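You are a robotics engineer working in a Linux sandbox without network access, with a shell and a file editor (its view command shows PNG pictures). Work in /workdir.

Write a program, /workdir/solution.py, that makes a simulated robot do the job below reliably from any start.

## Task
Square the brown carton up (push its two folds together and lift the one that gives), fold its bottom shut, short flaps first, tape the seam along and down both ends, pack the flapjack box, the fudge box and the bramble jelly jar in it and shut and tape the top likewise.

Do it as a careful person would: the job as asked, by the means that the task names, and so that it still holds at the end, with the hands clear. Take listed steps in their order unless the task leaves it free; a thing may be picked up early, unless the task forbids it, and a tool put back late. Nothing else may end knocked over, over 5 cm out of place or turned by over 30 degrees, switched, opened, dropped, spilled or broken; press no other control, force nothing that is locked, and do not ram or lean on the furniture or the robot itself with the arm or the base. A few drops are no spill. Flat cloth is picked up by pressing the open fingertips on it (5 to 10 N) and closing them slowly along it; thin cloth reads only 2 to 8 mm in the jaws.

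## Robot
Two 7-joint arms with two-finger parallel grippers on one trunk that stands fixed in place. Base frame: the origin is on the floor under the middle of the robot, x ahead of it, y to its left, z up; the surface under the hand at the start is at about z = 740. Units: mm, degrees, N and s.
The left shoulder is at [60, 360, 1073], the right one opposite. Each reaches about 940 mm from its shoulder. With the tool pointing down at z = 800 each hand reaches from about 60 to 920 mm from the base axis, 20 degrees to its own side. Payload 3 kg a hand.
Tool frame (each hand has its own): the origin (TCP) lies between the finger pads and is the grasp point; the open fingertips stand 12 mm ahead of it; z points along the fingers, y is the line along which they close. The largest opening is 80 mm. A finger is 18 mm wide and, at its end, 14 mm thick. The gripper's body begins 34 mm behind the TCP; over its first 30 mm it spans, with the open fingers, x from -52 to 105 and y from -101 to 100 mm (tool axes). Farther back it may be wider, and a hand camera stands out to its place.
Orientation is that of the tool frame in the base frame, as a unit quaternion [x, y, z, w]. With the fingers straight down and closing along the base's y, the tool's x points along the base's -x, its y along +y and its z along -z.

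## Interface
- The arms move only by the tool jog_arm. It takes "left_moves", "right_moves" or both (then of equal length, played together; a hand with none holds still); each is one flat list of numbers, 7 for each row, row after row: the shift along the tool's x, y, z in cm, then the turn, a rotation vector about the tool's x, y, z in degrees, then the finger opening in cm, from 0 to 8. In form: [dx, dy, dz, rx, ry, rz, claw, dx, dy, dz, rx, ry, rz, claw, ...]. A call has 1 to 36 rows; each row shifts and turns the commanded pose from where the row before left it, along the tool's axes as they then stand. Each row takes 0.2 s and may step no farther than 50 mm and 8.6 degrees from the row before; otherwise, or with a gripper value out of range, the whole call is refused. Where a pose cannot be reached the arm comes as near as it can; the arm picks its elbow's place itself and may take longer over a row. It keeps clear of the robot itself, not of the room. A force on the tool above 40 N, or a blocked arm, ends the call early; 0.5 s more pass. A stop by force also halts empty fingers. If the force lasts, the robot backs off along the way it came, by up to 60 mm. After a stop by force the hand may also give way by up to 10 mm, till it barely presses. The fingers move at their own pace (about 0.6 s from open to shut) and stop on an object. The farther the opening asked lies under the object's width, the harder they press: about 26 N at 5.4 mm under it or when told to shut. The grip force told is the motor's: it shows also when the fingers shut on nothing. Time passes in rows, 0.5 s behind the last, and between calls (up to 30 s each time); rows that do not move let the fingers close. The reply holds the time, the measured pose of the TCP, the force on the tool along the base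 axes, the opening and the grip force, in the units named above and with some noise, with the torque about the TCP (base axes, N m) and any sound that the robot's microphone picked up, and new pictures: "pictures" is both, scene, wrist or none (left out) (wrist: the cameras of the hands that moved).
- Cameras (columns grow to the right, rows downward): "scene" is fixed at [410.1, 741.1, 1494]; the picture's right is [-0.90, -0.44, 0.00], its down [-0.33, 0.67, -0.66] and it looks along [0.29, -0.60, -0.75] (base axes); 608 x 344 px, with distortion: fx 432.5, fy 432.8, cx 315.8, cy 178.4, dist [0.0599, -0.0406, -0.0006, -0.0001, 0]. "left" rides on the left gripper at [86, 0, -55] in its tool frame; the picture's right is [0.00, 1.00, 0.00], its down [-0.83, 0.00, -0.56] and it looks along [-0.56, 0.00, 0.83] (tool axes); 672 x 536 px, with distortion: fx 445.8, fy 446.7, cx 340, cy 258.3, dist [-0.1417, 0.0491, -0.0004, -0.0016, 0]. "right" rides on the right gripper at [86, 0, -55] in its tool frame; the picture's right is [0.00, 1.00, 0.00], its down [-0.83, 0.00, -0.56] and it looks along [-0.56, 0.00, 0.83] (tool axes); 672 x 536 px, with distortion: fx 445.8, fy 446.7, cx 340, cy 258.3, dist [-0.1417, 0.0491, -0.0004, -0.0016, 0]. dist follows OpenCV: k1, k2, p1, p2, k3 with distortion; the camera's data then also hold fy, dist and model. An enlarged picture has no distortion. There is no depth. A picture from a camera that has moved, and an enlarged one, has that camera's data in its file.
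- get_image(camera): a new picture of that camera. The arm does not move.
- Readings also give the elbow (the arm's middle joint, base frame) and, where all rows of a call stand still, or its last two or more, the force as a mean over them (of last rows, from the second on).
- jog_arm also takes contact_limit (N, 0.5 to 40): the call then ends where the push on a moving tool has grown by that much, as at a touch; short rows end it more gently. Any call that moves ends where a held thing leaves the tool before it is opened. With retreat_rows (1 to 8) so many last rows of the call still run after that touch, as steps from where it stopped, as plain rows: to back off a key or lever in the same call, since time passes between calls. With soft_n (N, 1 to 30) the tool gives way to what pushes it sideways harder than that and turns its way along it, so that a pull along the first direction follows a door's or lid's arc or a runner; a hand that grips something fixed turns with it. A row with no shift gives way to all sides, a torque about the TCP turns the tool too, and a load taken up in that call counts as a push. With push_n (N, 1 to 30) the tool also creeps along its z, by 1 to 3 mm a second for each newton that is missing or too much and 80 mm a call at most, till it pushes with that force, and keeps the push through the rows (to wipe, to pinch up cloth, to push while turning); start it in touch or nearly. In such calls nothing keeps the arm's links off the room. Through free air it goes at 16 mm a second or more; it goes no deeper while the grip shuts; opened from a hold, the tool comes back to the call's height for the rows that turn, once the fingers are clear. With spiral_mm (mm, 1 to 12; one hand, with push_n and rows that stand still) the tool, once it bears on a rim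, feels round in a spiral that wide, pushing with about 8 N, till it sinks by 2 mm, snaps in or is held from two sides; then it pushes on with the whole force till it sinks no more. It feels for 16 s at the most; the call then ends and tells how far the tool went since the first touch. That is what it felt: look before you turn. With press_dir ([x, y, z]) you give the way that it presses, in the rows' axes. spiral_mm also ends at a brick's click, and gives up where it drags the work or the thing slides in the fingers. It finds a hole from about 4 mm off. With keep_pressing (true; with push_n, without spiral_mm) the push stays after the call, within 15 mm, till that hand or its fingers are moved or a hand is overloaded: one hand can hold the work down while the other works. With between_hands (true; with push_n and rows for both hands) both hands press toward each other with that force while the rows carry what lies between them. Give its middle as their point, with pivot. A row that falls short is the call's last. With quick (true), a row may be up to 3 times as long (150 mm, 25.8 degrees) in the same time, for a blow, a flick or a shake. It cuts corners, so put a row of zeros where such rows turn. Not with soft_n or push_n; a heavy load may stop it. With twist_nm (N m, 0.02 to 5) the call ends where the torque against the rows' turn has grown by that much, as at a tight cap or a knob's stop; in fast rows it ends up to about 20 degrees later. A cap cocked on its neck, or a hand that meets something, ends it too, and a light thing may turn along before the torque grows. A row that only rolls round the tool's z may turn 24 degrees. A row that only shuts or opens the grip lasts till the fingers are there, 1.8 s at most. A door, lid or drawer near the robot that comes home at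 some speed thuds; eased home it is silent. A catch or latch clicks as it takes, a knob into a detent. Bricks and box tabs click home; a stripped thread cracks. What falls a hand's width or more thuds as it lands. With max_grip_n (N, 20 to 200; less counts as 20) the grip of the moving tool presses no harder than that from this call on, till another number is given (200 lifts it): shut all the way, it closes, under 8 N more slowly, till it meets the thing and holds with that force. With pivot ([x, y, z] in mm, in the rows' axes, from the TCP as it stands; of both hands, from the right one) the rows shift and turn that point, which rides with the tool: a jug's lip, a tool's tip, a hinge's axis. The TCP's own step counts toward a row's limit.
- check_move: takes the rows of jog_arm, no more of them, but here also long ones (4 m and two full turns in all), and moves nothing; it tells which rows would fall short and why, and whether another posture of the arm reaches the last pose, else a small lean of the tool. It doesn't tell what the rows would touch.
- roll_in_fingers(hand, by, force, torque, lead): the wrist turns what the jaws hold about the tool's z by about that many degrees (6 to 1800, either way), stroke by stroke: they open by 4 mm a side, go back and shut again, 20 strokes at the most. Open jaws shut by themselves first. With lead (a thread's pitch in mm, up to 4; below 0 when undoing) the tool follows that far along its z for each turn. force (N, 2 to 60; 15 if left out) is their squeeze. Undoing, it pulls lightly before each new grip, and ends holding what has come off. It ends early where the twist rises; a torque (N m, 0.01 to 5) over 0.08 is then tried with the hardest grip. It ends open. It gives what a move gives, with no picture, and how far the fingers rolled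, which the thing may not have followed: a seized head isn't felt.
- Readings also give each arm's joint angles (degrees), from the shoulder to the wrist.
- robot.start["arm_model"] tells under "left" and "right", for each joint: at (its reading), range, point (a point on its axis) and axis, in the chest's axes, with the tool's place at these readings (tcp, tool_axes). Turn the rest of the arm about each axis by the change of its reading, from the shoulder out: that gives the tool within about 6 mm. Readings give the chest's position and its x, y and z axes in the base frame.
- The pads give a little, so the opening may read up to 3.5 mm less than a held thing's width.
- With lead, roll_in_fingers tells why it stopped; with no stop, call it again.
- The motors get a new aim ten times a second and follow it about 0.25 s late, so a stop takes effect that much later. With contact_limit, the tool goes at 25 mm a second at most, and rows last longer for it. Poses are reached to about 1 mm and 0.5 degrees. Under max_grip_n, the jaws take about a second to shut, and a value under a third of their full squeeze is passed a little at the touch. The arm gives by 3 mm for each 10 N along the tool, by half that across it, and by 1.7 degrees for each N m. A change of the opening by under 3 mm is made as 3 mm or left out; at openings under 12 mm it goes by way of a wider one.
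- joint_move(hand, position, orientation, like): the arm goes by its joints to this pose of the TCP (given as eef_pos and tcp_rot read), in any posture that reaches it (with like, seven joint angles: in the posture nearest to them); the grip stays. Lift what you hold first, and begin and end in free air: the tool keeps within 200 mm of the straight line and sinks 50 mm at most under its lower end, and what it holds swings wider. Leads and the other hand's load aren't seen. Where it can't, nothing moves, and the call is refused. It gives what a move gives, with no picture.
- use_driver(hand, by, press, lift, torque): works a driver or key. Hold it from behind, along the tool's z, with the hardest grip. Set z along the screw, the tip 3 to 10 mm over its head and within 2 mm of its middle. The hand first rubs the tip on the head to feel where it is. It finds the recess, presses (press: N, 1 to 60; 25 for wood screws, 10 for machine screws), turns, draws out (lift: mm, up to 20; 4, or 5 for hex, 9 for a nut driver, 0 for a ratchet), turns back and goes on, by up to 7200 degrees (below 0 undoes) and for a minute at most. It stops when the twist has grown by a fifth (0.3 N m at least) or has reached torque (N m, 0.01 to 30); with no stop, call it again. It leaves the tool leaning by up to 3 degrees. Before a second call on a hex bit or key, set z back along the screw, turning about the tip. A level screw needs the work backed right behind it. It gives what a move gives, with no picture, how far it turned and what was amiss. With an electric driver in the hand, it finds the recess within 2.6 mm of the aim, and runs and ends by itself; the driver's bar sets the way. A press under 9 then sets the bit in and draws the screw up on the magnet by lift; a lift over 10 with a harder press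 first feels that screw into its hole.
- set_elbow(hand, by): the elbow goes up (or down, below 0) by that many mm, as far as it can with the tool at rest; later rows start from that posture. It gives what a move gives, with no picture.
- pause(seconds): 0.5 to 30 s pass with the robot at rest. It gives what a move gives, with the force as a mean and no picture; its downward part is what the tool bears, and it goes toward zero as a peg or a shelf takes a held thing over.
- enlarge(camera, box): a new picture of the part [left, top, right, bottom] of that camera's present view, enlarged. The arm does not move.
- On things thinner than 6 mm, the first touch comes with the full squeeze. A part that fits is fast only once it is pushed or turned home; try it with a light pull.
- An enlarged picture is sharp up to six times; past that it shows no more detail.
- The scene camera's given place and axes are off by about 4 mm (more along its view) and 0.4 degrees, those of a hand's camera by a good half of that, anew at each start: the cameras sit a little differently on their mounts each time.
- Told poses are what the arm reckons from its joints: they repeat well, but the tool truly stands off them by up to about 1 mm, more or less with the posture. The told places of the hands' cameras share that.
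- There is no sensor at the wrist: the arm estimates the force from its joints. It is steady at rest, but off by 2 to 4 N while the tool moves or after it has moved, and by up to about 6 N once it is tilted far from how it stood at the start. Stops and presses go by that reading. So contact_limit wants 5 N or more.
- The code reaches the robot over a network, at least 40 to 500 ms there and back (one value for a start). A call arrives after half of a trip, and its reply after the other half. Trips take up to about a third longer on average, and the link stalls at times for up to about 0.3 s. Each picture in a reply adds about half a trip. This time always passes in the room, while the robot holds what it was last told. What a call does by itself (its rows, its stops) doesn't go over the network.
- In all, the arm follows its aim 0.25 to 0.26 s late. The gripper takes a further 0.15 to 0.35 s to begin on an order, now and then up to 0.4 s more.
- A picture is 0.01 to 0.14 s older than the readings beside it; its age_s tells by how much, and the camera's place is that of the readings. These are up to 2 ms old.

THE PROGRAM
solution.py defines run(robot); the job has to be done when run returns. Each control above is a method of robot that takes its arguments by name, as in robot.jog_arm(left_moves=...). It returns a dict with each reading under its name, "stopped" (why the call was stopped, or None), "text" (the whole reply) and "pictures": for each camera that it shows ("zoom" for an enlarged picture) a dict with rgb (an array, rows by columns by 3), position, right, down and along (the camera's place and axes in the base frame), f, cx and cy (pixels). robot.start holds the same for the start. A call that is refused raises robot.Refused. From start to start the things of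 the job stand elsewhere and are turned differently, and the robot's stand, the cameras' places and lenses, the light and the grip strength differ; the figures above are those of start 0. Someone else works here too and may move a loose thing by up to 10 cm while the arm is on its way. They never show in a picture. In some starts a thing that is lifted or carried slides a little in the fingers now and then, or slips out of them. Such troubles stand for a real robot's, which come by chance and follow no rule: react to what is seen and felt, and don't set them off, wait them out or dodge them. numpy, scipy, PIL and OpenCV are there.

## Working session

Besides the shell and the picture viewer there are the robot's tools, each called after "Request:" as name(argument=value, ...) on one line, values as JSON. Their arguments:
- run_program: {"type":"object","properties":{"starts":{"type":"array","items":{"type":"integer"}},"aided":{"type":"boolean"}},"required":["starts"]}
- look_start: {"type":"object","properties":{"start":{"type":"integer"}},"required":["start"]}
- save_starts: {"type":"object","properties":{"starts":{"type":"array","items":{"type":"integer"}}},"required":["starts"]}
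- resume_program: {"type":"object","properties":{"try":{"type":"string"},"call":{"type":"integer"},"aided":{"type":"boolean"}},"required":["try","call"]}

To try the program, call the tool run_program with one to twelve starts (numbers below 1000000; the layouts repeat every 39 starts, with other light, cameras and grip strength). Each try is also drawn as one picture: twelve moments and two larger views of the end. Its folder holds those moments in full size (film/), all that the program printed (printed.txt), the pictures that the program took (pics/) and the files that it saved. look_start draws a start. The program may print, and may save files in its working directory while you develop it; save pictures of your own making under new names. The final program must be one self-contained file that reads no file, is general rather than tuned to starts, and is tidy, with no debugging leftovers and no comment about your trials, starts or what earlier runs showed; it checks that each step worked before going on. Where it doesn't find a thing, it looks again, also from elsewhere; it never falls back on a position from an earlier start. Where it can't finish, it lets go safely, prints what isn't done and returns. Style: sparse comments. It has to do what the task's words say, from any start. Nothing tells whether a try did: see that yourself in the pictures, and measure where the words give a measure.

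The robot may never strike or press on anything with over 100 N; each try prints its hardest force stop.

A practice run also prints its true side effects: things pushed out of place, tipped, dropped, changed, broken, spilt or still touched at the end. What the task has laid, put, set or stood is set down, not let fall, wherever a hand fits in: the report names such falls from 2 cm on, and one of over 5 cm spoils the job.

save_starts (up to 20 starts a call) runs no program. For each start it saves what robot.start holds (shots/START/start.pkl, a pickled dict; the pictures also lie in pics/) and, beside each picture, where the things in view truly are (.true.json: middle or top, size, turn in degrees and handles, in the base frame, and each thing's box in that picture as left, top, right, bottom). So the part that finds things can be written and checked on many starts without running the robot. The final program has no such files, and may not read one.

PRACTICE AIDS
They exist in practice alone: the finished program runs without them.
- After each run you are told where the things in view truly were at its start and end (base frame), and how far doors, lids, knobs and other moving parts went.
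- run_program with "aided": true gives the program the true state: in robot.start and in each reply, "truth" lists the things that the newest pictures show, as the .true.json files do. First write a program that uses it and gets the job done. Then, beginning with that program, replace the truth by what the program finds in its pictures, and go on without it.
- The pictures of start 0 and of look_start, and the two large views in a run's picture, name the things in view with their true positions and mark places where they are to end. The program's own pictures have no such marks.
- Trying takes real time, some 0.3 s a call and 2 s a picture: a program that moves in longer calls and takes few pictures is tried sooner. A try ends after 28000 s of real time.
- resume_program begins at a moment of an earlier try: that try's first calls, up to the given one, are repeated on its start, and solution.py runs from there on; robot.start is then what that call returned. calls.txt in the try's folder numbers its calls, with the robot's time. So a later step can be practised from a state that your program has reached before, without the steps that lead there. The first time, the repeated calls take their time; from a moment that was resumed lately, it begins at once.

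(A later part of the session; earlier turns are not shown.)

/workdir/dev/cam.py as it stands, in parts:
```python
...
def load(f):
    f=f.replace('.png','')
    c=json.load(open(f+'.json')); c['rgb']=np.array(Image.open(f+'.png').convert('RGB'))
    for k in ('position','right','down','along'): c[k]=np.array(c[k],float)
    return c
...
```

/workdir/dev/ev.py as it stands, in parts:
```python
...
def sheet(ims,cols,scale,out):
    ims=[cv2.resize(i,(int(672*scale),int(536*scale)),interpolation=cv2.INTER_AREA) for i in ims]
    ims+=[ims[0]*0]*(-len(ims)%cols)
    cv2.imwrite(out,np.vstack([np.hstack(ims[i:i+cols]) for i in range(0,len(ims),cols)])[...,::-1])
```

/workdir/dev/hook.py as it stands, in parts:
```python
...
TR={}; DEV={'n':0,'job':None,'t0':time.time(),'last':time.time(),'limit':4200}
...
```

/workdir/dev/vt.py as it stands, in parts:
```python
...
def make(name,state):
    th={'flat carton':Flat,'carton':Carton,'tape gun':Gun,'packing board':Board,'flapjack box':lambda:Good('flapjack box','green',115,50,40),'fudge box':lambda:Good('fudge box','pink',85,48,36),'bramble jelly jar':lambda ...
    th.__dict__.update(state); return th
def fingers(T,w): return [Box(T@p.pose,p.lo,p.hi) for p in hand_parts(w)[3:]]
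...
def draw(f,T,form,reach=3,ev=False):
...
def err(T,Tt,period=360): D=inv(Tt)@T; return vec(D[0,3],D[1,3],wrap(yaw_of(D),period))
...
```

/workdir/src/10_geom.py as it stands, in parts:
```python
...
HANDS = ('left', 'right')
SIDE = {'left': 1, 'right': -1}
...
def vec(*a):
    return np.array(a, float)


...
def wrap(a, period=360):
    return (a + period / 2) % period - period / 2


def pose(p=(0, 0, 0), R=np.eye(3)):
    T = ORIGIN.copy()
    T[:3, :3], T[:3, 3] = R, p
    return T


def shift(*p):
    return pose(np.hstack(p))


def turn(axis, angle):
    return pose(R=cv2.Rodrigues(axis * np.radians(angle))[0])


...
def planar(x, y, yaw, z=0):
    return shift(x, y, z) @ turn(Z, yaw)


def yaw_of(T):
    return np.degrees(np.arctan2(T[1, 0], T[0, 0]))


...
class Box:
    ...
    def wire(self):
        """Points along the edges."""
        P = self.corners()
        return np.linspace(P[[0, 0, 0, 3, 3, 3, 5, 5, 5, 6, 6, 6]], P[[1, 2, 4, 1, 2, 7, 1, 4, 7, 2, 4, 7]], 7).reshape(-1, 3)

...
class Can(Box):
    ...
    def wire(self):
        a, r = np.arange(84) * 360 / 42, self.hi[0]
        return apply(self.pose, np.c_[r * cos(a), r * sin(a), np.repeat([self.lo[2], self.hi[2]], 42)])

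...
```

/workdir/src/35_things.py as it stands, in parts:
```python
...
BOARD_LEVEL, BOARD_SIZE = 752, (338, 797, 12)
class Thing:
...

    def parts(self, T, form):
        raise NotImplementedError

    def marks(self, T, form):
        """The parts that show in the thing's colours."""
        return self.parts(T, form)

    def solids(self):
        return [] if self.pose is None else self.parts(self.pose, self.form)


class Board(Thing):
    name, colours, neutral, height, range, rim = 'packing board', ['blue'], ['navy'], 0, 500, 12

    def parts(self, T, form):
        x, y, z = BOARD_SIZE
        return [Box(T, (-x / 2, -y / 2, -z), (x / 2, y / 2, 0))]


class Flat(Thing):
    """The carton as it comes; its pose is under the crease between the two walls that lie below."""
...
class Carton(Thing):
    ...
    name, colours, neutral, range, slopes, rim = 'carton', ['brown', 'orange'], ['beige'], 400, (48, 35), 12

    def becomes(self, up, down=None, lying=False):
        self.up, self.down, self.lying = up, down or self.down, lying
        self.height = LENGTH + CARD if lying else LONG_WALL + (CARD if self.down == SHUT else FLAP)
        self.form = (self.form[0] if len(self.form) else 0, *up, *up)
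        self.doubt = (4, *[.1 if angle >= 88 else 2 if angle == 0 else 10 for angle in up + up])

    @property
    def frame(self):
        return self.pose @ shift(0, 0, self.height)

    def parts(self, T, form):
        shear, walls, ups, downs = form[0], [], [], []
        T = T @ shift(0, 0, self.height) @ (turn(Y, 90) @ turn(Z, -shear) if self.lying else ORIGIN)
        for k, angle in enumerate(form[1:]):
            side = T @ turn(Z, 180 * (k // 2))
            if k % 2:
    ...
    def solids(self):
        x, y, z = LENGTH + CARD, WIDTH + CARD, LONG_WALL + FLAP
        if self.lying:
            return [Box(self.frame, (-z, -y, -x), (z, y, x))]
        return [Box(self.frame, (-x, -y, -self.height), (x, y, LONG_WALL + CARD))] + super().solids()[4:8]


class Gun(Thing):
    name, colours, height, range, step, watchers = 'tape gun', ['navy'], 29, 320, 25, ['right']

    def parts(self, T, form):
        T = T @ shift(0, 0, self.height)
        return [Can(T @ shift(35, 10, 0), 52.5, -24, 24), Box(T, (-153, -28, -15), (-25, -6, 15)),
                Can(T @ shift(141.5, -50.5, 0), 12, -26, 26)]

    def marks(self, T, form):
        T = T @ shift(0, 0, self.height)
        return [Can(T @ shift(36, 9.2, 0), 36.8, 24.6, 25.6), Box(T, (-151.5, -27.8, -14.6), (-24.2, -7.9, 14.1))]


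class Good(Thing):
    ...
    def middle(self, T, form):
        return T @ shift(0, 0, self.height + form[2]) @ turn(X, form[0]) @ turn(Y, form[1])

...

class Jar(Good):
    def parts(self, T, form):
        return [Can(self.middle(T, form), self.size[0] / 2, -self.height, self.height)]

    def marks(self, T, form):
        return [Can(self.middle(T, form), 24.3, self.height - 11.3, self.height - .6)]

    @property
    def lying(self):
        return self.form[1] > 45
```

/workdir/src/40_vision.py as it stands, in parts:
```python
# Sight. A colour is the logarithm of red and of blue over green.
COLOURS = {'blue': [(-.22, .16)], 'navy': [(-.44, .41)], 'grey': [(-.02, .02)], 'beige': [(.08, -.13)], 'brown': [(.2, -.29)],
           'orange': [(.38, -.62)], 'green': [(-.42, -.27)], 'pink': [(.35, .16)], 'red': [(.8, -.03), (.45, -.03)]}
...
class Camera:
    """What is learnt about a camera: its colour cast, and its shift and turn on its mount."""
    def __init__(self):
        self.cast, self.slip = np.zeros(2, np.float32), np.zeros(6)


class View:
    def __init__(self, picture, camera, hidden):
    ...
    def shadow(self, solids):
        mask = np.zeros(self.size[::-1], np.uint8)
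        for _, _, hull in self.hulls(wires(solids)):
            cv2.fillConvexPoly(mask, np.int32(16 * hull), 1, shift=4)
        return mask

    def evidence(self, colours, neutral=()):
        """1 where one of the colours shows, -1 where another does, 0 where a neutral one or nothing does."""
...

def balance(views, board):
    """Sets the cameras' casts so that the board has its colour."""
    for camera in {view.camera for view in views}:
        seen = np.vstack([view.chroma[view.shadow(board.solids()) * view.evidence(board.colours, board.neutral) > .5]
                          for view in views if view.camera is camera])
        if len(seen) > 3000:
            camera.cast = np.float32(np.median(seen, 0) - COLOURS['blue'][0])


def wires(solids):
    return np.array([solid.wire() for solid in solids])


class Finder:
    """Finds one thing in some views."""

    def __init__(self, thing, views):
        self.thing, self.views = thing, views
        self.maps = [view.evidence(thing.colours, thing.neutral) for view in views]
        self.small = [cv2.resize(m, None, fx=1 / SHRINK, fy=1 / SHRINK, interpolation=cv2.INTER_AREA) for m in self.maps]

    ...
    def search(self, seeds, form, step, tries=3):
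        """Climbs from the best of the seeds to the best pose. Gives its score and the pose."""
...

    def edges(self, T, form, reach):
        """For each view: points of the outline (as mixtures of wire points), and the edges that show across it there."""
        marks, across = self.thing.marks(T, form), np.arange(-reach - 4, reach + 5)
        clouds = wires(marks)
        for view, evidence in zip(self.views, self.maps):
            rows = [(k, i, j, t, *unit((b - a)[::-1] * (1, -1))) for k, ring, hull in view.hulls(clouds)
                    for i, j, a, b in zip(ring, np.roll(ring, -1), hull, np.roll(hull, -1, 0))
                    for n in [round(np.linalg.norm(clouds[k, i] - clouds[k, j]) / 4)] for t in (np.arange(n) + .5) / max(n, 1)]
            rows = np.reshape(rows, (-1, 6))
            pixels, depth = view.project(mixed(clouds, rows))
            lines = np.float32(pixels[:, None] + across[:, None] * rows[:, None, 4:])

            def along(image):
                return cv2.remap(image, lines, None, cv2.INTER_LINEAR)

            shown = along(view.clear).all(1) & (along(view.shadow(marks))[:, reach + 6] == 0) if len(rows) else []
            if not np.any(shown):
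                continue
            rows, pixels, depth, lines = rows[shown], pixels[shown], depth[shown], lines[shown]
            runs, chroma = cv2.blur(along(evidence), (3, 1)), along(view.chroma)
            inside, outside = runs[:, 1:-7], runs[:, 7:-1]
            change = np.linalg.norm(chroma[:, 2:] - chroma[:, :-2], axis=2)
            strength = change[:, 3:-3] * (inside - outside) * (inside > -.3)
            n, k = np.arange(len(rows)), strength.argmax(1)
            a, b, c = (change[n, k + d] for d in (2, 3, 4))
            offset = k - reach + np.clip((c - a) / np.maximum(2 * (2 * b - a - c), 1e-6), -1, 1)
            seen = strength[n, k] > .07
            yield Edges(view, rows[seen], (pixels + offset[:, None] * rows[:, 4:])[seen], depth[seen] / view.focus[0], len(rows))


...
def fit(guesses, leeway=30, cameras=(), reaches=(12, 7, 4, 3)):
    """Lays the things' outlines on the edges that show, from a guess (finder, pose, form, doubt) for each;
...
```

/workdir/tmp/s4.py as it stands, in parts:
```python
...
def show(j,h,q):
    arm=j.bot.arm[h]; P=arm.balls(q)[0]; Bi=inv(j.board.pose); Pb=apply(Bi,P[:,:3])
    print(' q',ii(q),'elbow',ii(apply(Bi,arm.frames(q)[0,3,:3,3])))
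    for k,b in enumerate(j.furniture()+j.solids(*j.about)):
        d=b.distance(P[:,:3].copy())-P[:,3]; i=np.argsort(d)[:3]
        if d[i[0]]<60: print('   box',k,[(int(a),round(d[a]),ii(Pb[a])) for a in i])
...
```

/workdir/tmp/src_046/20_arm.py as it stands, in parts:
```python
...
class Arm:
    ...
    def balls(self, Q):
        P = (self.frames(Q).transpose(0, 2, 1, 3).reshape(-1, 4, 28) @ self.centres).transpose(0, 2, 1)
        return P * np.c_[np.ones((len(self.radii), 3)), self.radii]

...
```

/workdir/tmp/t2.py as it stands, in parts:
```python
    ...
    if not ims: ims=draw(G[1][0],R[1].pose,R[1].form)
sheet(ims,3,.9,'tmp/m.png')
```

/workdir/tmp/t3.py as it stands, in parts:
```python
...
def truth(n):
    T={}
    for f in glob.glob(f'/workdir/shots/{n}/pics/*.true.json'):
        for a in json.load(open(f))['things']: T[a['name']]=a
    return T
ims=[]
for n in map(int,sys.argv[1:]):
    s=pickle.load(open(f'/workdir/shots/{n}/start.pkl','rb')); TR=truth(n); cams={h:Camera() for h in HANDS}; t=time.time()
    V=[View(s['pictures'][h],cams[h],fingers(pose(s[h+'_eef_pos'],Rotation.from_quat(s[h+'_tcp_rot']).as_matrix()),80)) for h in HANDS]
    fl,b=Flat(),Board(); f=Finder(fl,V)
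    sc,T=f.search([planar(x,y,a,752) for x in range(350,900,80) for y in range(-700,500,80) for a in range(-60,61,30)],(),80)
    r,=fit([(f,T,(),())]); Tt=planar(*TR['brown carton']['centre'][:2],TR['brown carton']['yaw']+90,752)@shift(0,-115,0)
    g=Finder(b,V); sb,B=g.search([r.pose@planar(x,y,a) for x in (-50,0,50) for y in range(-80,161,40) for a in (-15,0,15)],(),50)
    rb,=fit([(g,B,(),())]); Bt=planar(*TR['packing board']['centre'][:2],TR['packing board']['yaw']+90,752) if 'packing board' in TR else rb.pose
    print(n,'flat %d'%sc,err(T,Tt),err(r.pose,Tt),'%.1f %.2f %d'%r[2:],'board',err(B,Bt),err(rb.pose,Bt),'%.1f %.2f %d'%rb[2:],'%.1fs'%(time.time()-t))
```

```bash
cd /workdir; python3 - <<'E'
p='/workdir/src/40_vision.py'; s=open(p).read()
a=s.index('def balance('); b=s.index('def wires(')
s=s[:a]+'''def balance(views, thing):
    """Sets the cameras' casts so that the thing has its colour."""
    for camera in {view.camera for view in views}:
        seen = np.vstack([view.chroma[view.shadow(thing.solids()) * view.evidence(thing.colours, thing.neutral) > 0]
                          for view in views if view.camera is camera])
        if len(seen) > 1000:
            camera.cast = np.float32(np.median(seen, 0) - COLOURS[thing.colours[0]][0])


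'''+s[b:]
s=s.replace('''    def __init__(self, thing, views):
        self.thing, self.views = thing, views
        self.maps = [view.evidence(thing.colours, thing.neutral) for view in views]
''','''    def __init__(self, thing, views, covers=()):
        self.thing, self.views = thing, views
        self.maps = [view.evidence(thing.colours, thing.neutral) * (1 - view.shadow(covers)) for view in views]
''')
s=s.replace("return np.array([solid.wire() for solid in solids])","return np.reshape([solid.wire() for solid in solids], (-1, 84, 3))")
s=s.replace("'brown': [(.2, -.29)]","'brown': [(.19, -.28)]")
open(p,'w').write(s)
p='/workdir/tmp/t3.py'; s=open(p).read()
s=s.replace("    g=Finder(b,V);","""    arms=[Box(shift(c[:3]),[-c[3]]*3,[c[3]]*3) for h in HANDS for c in Arm(h,vec(60,360*SIDE[h],1073)).balls(vec(*s[h+'_joint angles']))[0]]
    V+=[View(s['pictures']['scene'],Camera(),arms)]; fl.pose=r.pose; balance(V,fl)
    g=Finder(b,V,fl.solids());""").replace("print(n,'flat %d'%sc,err(T,Tt),err(r.pose,Tt),'%.1f %.2f %d'%r[2:],","print(n,[(v.camera.cast*100).round() for v in V],").replace("[(v.camera.cast*100).round() for v in V]","*[(v.camera.cast*100).round() for v in V]")
open(p,'w').write(s)
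E
OMP_NUM_THREADS=1 timeout 500 python3 tmp/t3.py $(seq 0 38)
```

```text
0 [-8.  5.] [-6.  6.] [-6.  5.] board [-5.4 -6.9 -0.9] [-2.3 -2.4 -0.6] 0.5 0.33 267 1.3s
1 [-1.  2.] [0. 2.] [ 1. -1.] board [0.6 1.5 0.7] [-0.5 -3.7  0.7] 0.5 0.38 309 1.1s
2 [-0.  3.] [-1.  3.] [-2.  4.] board [ 2.1  0.7 -0.2] [0. 0. 0.] 0.5 0.45 552 1.2s
3 [ 0. -3.] [1. 2.] [-0. -5.] board [ 1.3 -2.8  0.3] [0. 0. 0.] 0.3 0.63 613 1.1s
4 [-1. -0.] [ 0. -1.] [-1.  1.] board [-1.3  1.  -0.3] [-2.   2.5  0. ] 0.5 0.48 338 1.1s
5 [-2.  2.] [ 5. -1.] [-3.  3.] board [-1.5 -0.6  0.6] [-0.  -6.8  0.4] 0.3 0.53 558 1.1s
6 [-0. -3.] [-1.  3.] [ 2. -4.] board [2.3 1.8 0.2] [-2.   0.8 -0. ] 0.5 0.33 314 1.2s
7 [0. 1.] [-0.  2.] [-1.  3.] board [-3.3 -5.1 -0.6] [-3.5 -2.2 -0.1] 0.4 0.38 336 1.1s
8 [-2.  4.] [0. 2.] [-4.  5.] board [-1.6  0.3 -1.1] [ 1.4 -1.5 -0.4] 0.3 0.85 891 1.1s
9 [-6.  5.] [-5.  6.] [-7.  5.] board [0.2 5.8 0. ] [-5.7  1.3 -0.3] 0.4 0.48 396 1.0s
10 [-2.  3.] [-2.  1.] [-2.  0.] board [ 2.8  4.1 -0.2] [ 1.7  1.3 -0.3] 0.4 0.46 475 1.1s
11 [ 0. -1.] [-3. -2.] [-3. -0.] board [-0.5 -0.9  0.2] [-8.3  0.5  0.6] 0.3 0.51 422 1.1s
12 [ 0. -1.] [ 1. -3.] [ 1. -2.] board [ 0.8 -2.5 -0.2] [0.4 0.6 0. ] 0.3 0.30 324 1.5s
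13 [3. 0.] [-1.  2.] [0. 3.] board [-5.4 -4.5 -0.1] [ 2.1 -2.6  0.3] 0.3 0.52 536 1.3s
14 [-1.  3.] [-0.  1.] [-1.  1.] board [-0.5 -5.2 -1. ] [ 4.5  0.2 -0.3] 0.5 0.50 378 1.2s
15 [-5.  4.] [1. 0.] [-1. -2.] board [-3.  -3.6 -1.1] [-3.2 -0.2 -0.3] 0.4 0.55 449 1.0s
16 [-7.  0.] [ 0. -6.] [ 0. -5.] board [-3.1  7.9 -0.3] [-1.1  6.3  0.2] 0.3 0.51 417 1.2s
17 [ 4. -7.] [ 2. -7.] [ 4. -7.] board [-4.1  0.2 -0.7] [1.9 2.1 0.4] 0.4 0.48 503 1.3s
18 [-2. -1.] [-5.  3.] [0. 0.] board [ 0.5 -0.1  0.5] [-1.6  2.2  0.5] 0.3 0.56 483 1.5s
19 [-4.  5.] [-8.  4.] [-3.  4.] board [-2.   2.9  0.2] [-3.2  2.1  0. ] 0.3 0.49 499 1.3s
20 [-3.  2.] [-7.  5.] [-2.  2.] board [-3.4  2.9 -0.7] [-2.4  2.3 -0.5] 0.4 0.37 293 1.1s
21 [ 4. -7.] [ 3. -4.] [ 3. -5.] board [ 2.4 -4.2 -0.4] [ 1.9 -0.2  0. ] 0.4 0.35 327 1.1s
22 [ 3. -1.] [ 4. -1.] [5. 0.] board [ 0.1 -5.4 -0.3] [-0.6 -4.7  0.2] 0.4 0.35 296 1.1s
23 [0. 0.] [ 5. -3.] [ 5. -4.] board [ -4.2 -12.3  -1.6] [4.8 5.6 1.2] 0.5 0.21 195 1.1s
24 [ 4. -4.] [ 0. -3.] [ 1. -4.] board [-5.5 -0.  -0.4] [-0.   2.3 -0.2] 0.4 0.44 396 1.2s
25 [ 7. -6.] [-0. -3.] [-2. -1.] board [ 1.3 -2.4 -0.7] [ 0.6  1.3 -0.6] 0.5 0.54 530 1.1s
26 [-0.  3.] [-1.  2.] [2. 0.] board [ 2.8 -3.5 -0.3] [ 2.2 -6.3 -0.2] 0.5 0.43 392 1.8s
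27 [0. 0.] [-3.  3.] [-1.  1.] board [ 2.   1.8 -0. ] [ 0.7 -0.   0.1] 0.4 0.51 535 1.3s
28 [ 3. -3.] [10. -8.] [0. 0.] board [-0.9  0.2 -0.4] [-0.6  1.4 -0. ] 0.4 0.29 225 1.1s
29 [2. 3.] [3. 2.] [0. 0.] board [-2.2 -3.4 -0.1] [-3.2 -1.4 -0.1] 0.6 0.40 364 1.1s
30 [-6.  7.] [-5.  6.] [0. 0.] board [-5.7  0.9 -0.2] [ 0.5 -0.1  0.7] 0.6 0.29 197 1.0s
31 [-4.  4.] [-5.  4.] [-3.  4.] board [ 1.6 -4.1 -0.5] [ 1.3  6.1 -0.1] 0.4 0.68 622 1.2s
32 [-2.  2.] [ 5. -4.] [ 12. -11.] board [-1.1  1.7 -1.3] [ 2.2  1.5 -0.6] 0.4 0.44 346 1.1s
33 [-0. -4.] [-1. -3.] [ 0. -3.] board [2.5 1.2 0.6] [1.  1.8 0.3] 0.4 0.40 388 1.1s
34 [-6.  4.] [ 1. -3.] [-6.  3.] board [-2.7 -2.1 -0.1] [3.2 1.7 0.4] 0.4 0.44 262 1.1s
35 [-2.  3.] [-3.  3.] [-0.  1.] board [-0.7  3.3  0.2] [ 0.1 -1.  -0.2] 0.4 0.52 493 1.1s
36 [-2.  8.] [-2.  5.] [-7.  5.] board [-1.4  5.7 -0.3] [-1.3  1.1 -0.2] 0.4 0.32 334 1.4s
37 [-5.  2.] [-2.  8.] [0. 0.] board [-1.8 -2.7  0.6] [-1.8 -0.7  0.5] 0.5 0.47 355 1.3s
38 [-1.  3.] [4. 3.] [-2.  7.] board [ 0.2 -1.2 -0.4] [-1.9  1.6 -0.8] 0.4 0.54 407 1.1s
```

```bash
cd /workdir; python3 - <<'E'
p='/workdir/src/35_things.py'; s=open(p).read()
s=s.replace('''    def solids(self):
        return [] if self.pose''','''    def guesses(self):
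        """The forms that it may have, each with its doubt; the likeliest first."""
        return [(self.form, self.doubt)]

    def solids(self):
        return [] if self.pose''')
s=s.replace('''    def parts(self, T, form):
        return [Box(self.middle(T, form), -self.size / 2, self.size / 2)]
''','''    def parts(self, T, form):
        return [Box(self.middle(T, form), -self.size / 2, self.size / 2)]

    def guesses(self):
        return [((0, 0, 0), (.1, .1, .1))] + [((tilt, 0, -3), (10, 10, 5)) for tilt in (-12, 12)]
''')
s=s.replace('''    @property
    def lying''','''    def guesses(self):
        standing, lying = 0, self.size[0] / 2 - self.height
        return [((0, tilt, z - step), (.1, .1, .1)) for tilt, z in ((0, standing), (90, lying)) for step in (0, BOARD_SIZE[2])]

    @property
    def lying''')
s=s.replace("class Jar(Good):\n","class Jar(Good):\n    step = 20\n\n")
open(p,'w').write(s)
p='/workdir/src/40_vision.py'; s=open(p).read()
s=s.replace('''    def edges(self, T, form, reach):''','''    def find(self, seeds):
        """The best fit of the thing near one of the seeds, or None if it does not show."""
        best, guesses = None, self.thing.guesses()
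        score, start = max((self.search(seeds, form, self.thing.step) for form, _ in guesses[::2]), key=lambda r: r[0])
        for k, (form, doubt) in enumerate(guesses):
            T = self.search([start @ turn(Z, a) for a in self.thing.yaws], form, self.thing.step)[1] if k else self.search([start], form, 8)[1]
            found, = fit([(self, T, form, doubt)])
            if not best or found.count > 1.15 * best.count:
                best = found
        return best

    def edges(self, T, form, reach):''')
open(p,'w').write(s)
E
cat > tmp/t4.py <<'E'
exec(open('/workdir/tmp/t3.py').read().split('for n in')[0])
for n in map(int,sys.argv[1:]):
    s=pickle.load(open(f'/workdir/shots/{n}/start.pkl','rb')); TR=truth(n); cams={h:Camera() for h in HANDS}; t=time.time()
    V=[View(s['pictures'][h],cams[h],fingers(pose(s[h+'_eef_pos'],Rotation.from_quat(s[h+'_tcp_rot']).as_matrix()),80)) for h in HANDS]
    fl=Flat(); fl.pose=planar(*TR['brown carton']['centre'][:2],TR['brown carton']['yaw']+90,752)@shift(0,-115,0); balance(V,fl)
    B=planar(*TR['packing board']['centre'][:2],TR['packing board']['yaw']+90,752) if 'packing board' in TR else fl.pose; o=''
    for name in ('tape gun','flapjack box','fudge box','bramble jelly jar'):
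        th=make(name,{}); f=Finder(th,V); st=th.step
        r=f.find([B@planar(v,u,a) for v in range(-210,211,st) for u in range(-450,451,st) for a in th.yaws[:1 if 'jar' in name else 9]])
        a=TR.get(name,TR.get('blue '+name)); 
        if a:
            c=r.pose[:3,3]+(th.height+(r.form[2] if len(r.form) else 0))*Z-a['centre']
            o+=' | %s (%d,%d,%d) %d %.1f %.2f %d'%(name[:3],*c,0 if 'jar' in name and a.get('tilt',0)<45 else wrap(yaw_of(r.pose)-a['yaw'],180),*r[2:])
            if a.get('tilt',0)>3 or (len(r.form) and np.abs(r.form).max()>1): o+=' T%s%s'%(a.get('tilt'),r.form.round()); ims+=draw(f,r.pose,r.form)[:1]
    print(n,o,'%.0fs'%(time.time()-t))
if ims: sheet(ims[:20],5,.55,'tmp/m.png')
E
OMP_NUM_THREADS=1 timeout 560 python3 tmp/t4.py $(seq 0 38)
```

```text
0  | tap (-3,6,0) -8 9.0 1.00 26 | fla (0,-3,0) 0 1.1 0.92 108 | fud (0,-2,0) 0 0.7 0.91 79 | bra (0,-2,0) 0 0.8 1.00 48 3s
1  | tap (0,-1,0) 0 0.7 0.93 64 | fla (0,-5,0) 0 0.7 1.00 102 | fud (-2,-3,3) 0 1.5 1.00 84 T0[ 1. -2.  4.] | bra (0,-5,0) 0 1.0 0.83 40 3s
2  | fla (0,1,0) 0 0.7 0.71 113 | fud (-1,1,0) 1 0.7 0.98 84 | bra (2,0,0) 0 1.0 0.64 46 3s
3  | fla (0,1,0) 0 0.5 0.76 124 | fud (0,1,0) 0 0.6 0.84 116 | bra (0,1,0) 0 0.9 0.69 47 3s
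4  | fla (3,0,0) 0 0.7 0.96 99 | fud (1,3,0) 0 0.6 0.76 106 | bra (1,2,0) 0 1.0 0.77 49 3s
5  | fla (0,-2,0) 0 2.2 0.97 98 T19[-17.   3.  -5.] | fud (0,-2,0) 1 0.9 1.00 50 | bra (0,-1,0) 0 0.7 0.81 75 3s
6  | tap (0,3,0) 0 0.8 0.95 86 | fla (0,-1,0) 0 0.8 0.94 96 | fud (0,0,0) -2 2.3 0.97 83 T0[-6. -4.  0.] | bra (1,0,0) 0 1.1 0.79 38 3s
7  | tap (-3,4,0) -7 1.1 0.97 35 | fla (0,-2,0) -1 0.6 0.80 114 | fud (0,-2,0) 0 0.6 1.00 88 | bra (-108,-160,6) -1 1.6 0.28 18 T91[  0.   0. -12.] 3s
8  | tap (1,-1,0) 0 0.6 0.91 87 | fla (1,-1,0) 0 1.0 0.92 93 | fud (-1,-3,3) 1 1.6 1.00 86 T0[ 1. -2.  3.] | bra (3,-2,0) 0 1.2 0.96 46 3s
9  | tap (-1,2,0) 0 1.4 0.67 62 | fla (-3,0,-2) -1 3.1 0.99 102 T15[-14.  -5.  -4.] | fud (-5,1,1) 0 1.7 0.95 81 T14[ 3. 10.  0.] | bra (-4,0,0) 0 1.6 0.95 18 3s
10  | tap (0,2,0) 0 1.4 0.89 67 | fla (5,0,0) 0 0.7 0.94 96 | fud (0,0,4) -1 2.1 0.95 81 T0[3. 3. 4.] | bra (8,-3,0) 0 1.1 0.76 45 3s
11  | tap (1,1,0) 0 0.6 0.91 63 | fla (0,0,0) 0 0.6 0.81 83 | fud (1,0,0) 1 0.6 0.98 84 | bra (2,0,0) 0 0.9 0.96 46 3s
12  | tap (-1,1,0) 0 0.7 0.92 112 | fla (6,0,-7) 0 1.1 0.91 156 T0[-2.  0. -7.] | fud (0,0,0) 0 0.5 1.00 83 | bra (-1,0,0) 0 1.1 0.81 39 3s
13  | tap (0,2,0) 0 0.6 0.95 74 | fla (4,-2,0) 0 0.9 1.00 101 | fud (0,-2,5) 0 0.9 0.88 100 T0[-3. -3.  5.] | bra (25,0,-11) 0 1.1 0.79 46 T0[ -0.   0. -12.] 3s
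14  | tap (121,-73,0) -7 30.0 0.07 1 | fla (4,-4,0) 0 0.6 0.94 103 | fud (1,-3,0) 0 0.7 0.64 76 | bra (-8,-7,0) 0 1.3 0.40 34 3s
15  | tap (-2,23,0) -38 9.0 1.00 31 | fla (1,-2,-2) 0 2.1 0.95 97 T0[-11.  -2.  -3.] | fud (0,0,0) 0 0.6 0.99 85 | bra (0,-1,0) 0 1.0 0.79 38 3s
16  | tap (2,5,0) 0 0.7 0.77 102 | fla (0,-2,0) 0 0.6 1.00 102 | fud (-3,-2,4) -1 2.4 1.00 85 T0[-6.  2.  4.] | bra (3,-3,0) 0 1.0 0.92 44 3s
17  | tap (0,3,0) 0 0.6 0.95 79 | fla (4,0,-3) 0 4.2 0.80 82 T0[-8. -0. -3.] | fud (-2,1,2) 0 1.8 0.94 82 T0[-7.  1.  3.] | bra (0,1,0) 0 1.1 0.73 35 3s
18  | fla (-1,0,0) 0 0.5 0.87 140 | fud (-3,0,1) 0 1.1 0.99 84 T12[-13.  -4.  -2.] | bra (-48,-187,17) -48 1.3 0.34 25 T91[-0. -0.  0.] 3s
19  | tap (-2,2,0) 0 0.6 0.93 113 | fla (0,2,0) -3 1.7 0.95 127 T0[-2.  3. -1.] | fud (0,0,0) 0 0.6 1.00 88 | bra (0,1,0) 0 1.1 0.85 41 3s
20  | tap (-2,2,0) 0 0.7 0.79 101 | fla (0,0,0) 0 0.6 1.00 102 | fud (0,-1,4) 0 1.1 1.00 86 T0[ 2. -2.  4.] | bra (2,-1,0) 0 1.0 0.96 46 3s
21  | tap (6,3,0) -11 9.0 1.00 17 | fla (3,0,-5) 0 1.2 0.78 107 T19[-18.  -1. -11.] | fud (3,-2,-6) 0 0.7 0.78 123 T0[-5.  0. -7.] | bra (1,1,0) 0 0.8 0.55 53 3s
22  | tap (11,283,0) -5 30.0 0.00 0 | fla (-7,-2,4) 1 0.7 0.77 144 T0[-3.  2.  5.] | fud (-7,-3,6) -1 0.5 0.94 152 T0[-7. -2.  7.] | bra (0,1,0) 0 0.9 0.55 53 3s
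23  | tap (1,4,0) -5 9.0 1.00 11 | fla (-2,-3,-3) 0 5.8 0.94 63 T0[-1.  2. -3.] | fud (-3,-4,0) 0 0.7 0.80 70 | bra (9,0,-11) 0 1.0 0.92 44 T0[ -0.   0. -12.] 3s
24  | tap (2,1,0) 0 0.9 0.76 42 | fla (2,0,-5) 0 0.9 0.81 136 T0[-1. -1. -6.] | fud (-7,0,0) 0 0.6 1.00 86 | bra (-7,0,0) 0 1.1 0.83 40 3s
25  | tap (-1,0,0) 0 0.7 0.96 90 | fla (4,0,0) 0 0.8 0.96 99 | fud (2,1,0) 0 0.7 1.00 86 | bra (1,0,0) 0 0.9 0.68 65 3s
26  | tap (3,1,0) 0 0.9 0.88 59 | fla (2,-1,0) 0 0.9 0.88 91 | fud (1,0,0) 0 0.6 0.92 79 | bra (3,0,0) 0 0.9 1.00 48 3s
27  | tap (0,0,0) 0 0.7 0.86 112 | fla (-1,1,0) 0 0.7 0.84 86 | fud (0,1,0) 0 0.6 1.00 85 | bra (12,4,-11) 0 1.0 0.92 44 T0[  0.   0. -12.] 3s
28  | tap (0,8,0) -7 1.1 0.85 33 | fla (3,0,0) 0 0.7 1.00 102 | fud (1,0,0) -1 0.7 0.87 75 | bra (3,-1,0) 0 0.9 0.75 50 3s
29  | tap (-3,-1,0) 0 0.8 0.84 73 | fla (-1,-4,-1) 0 3.6 0.79 81 T13[-12.  -3.  -5.] | fud (-1,-3,0) -1 1.6 1.00 87 T16[-16.  -4.  -2.] | bra (-3,-1,0) 0 1.0 0.88 42 3s
30  | tap (5,-10,0) 22 9.0 1.00 19 | fla (-5,0,0) 0 0.8 1.00 102 | fud (-4,1,0) 0 0.7 0.76 65 | bra (7,-3,-11) 0 1.1 0.85 41 T0[  0.   0. -12.] 2s
31  | tap (10,99,0) 18 30.0 0.00 0 | fla (0,-1,0) 0 0.6 0.94 103 | fud (0,-2,0) 0 0.6 0.88 133 | bra (2,0,0) 0 1.3 0.75 36 3s
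32  | tap (0,1,0) 0 0.7 0.94 89 | fla (3,1,0) 0 0.6 0.99 103 | fud (4,1,0) 0 0.7 0.80 69 | bra (2,0,0) 0 1.4 0.92 22 3s
33  | fla (1,0,0) 0 3.8 0.98 99 T13[-13.   4.  -4.] | fud (0,0,0) 0 0.6 1.00 85 | bra (1,-1,0) 0 0.9 0.57 55 3s
34  | tap (0,3,0) -5 9.0 1.00 11 | fla (0,0,0) 0 0.5 0.85 88 | fud (-3,-1,2) 8 0.7 0.77 66 T14[-0.  0. -0.] | bra (0,-1,0) 0 1.0 0.88 42 3s
35  | tap (0,3,0) 0 0.7 0.95 113 | fla (-3,-1,3) 0 0.8 0.84 117 T0[-7.  1.  4.] | fud (-1,-2,0) 0 0.5 0.99 86 | bra (17,17,-11) 0 1.1 0.45 43 T0[  0.   0. -12.] 3s
36  | tap (0,15,0) -16 9.0 0.79 33 | fla (0,1,0) 0 0.7 0.76 78 | fud (0,1,0) 1 0.7 0.99 86 | bra (-1,0,0) 0 1.0 0.92 44 3s
37  | tap (1,-3,0) 0 1.0 0.89 57 | fla (-2,-2,0) 0 1.1 0.88 99 T0[-10.   0.  -1.] | fud (-4,-2,0) 0 0.6 0.88 74 | bra (-1,-4,0) 0 0.8 0.88 50 3s
38  | fla (2,-2,0) 0 0.6 0.65 94 | fud (1,0,-2) 0 0.4 0.92 158 T0[ 2. -0. -2.] | bra (-1,0,0) 0 1.1 0.81 39 3s
```

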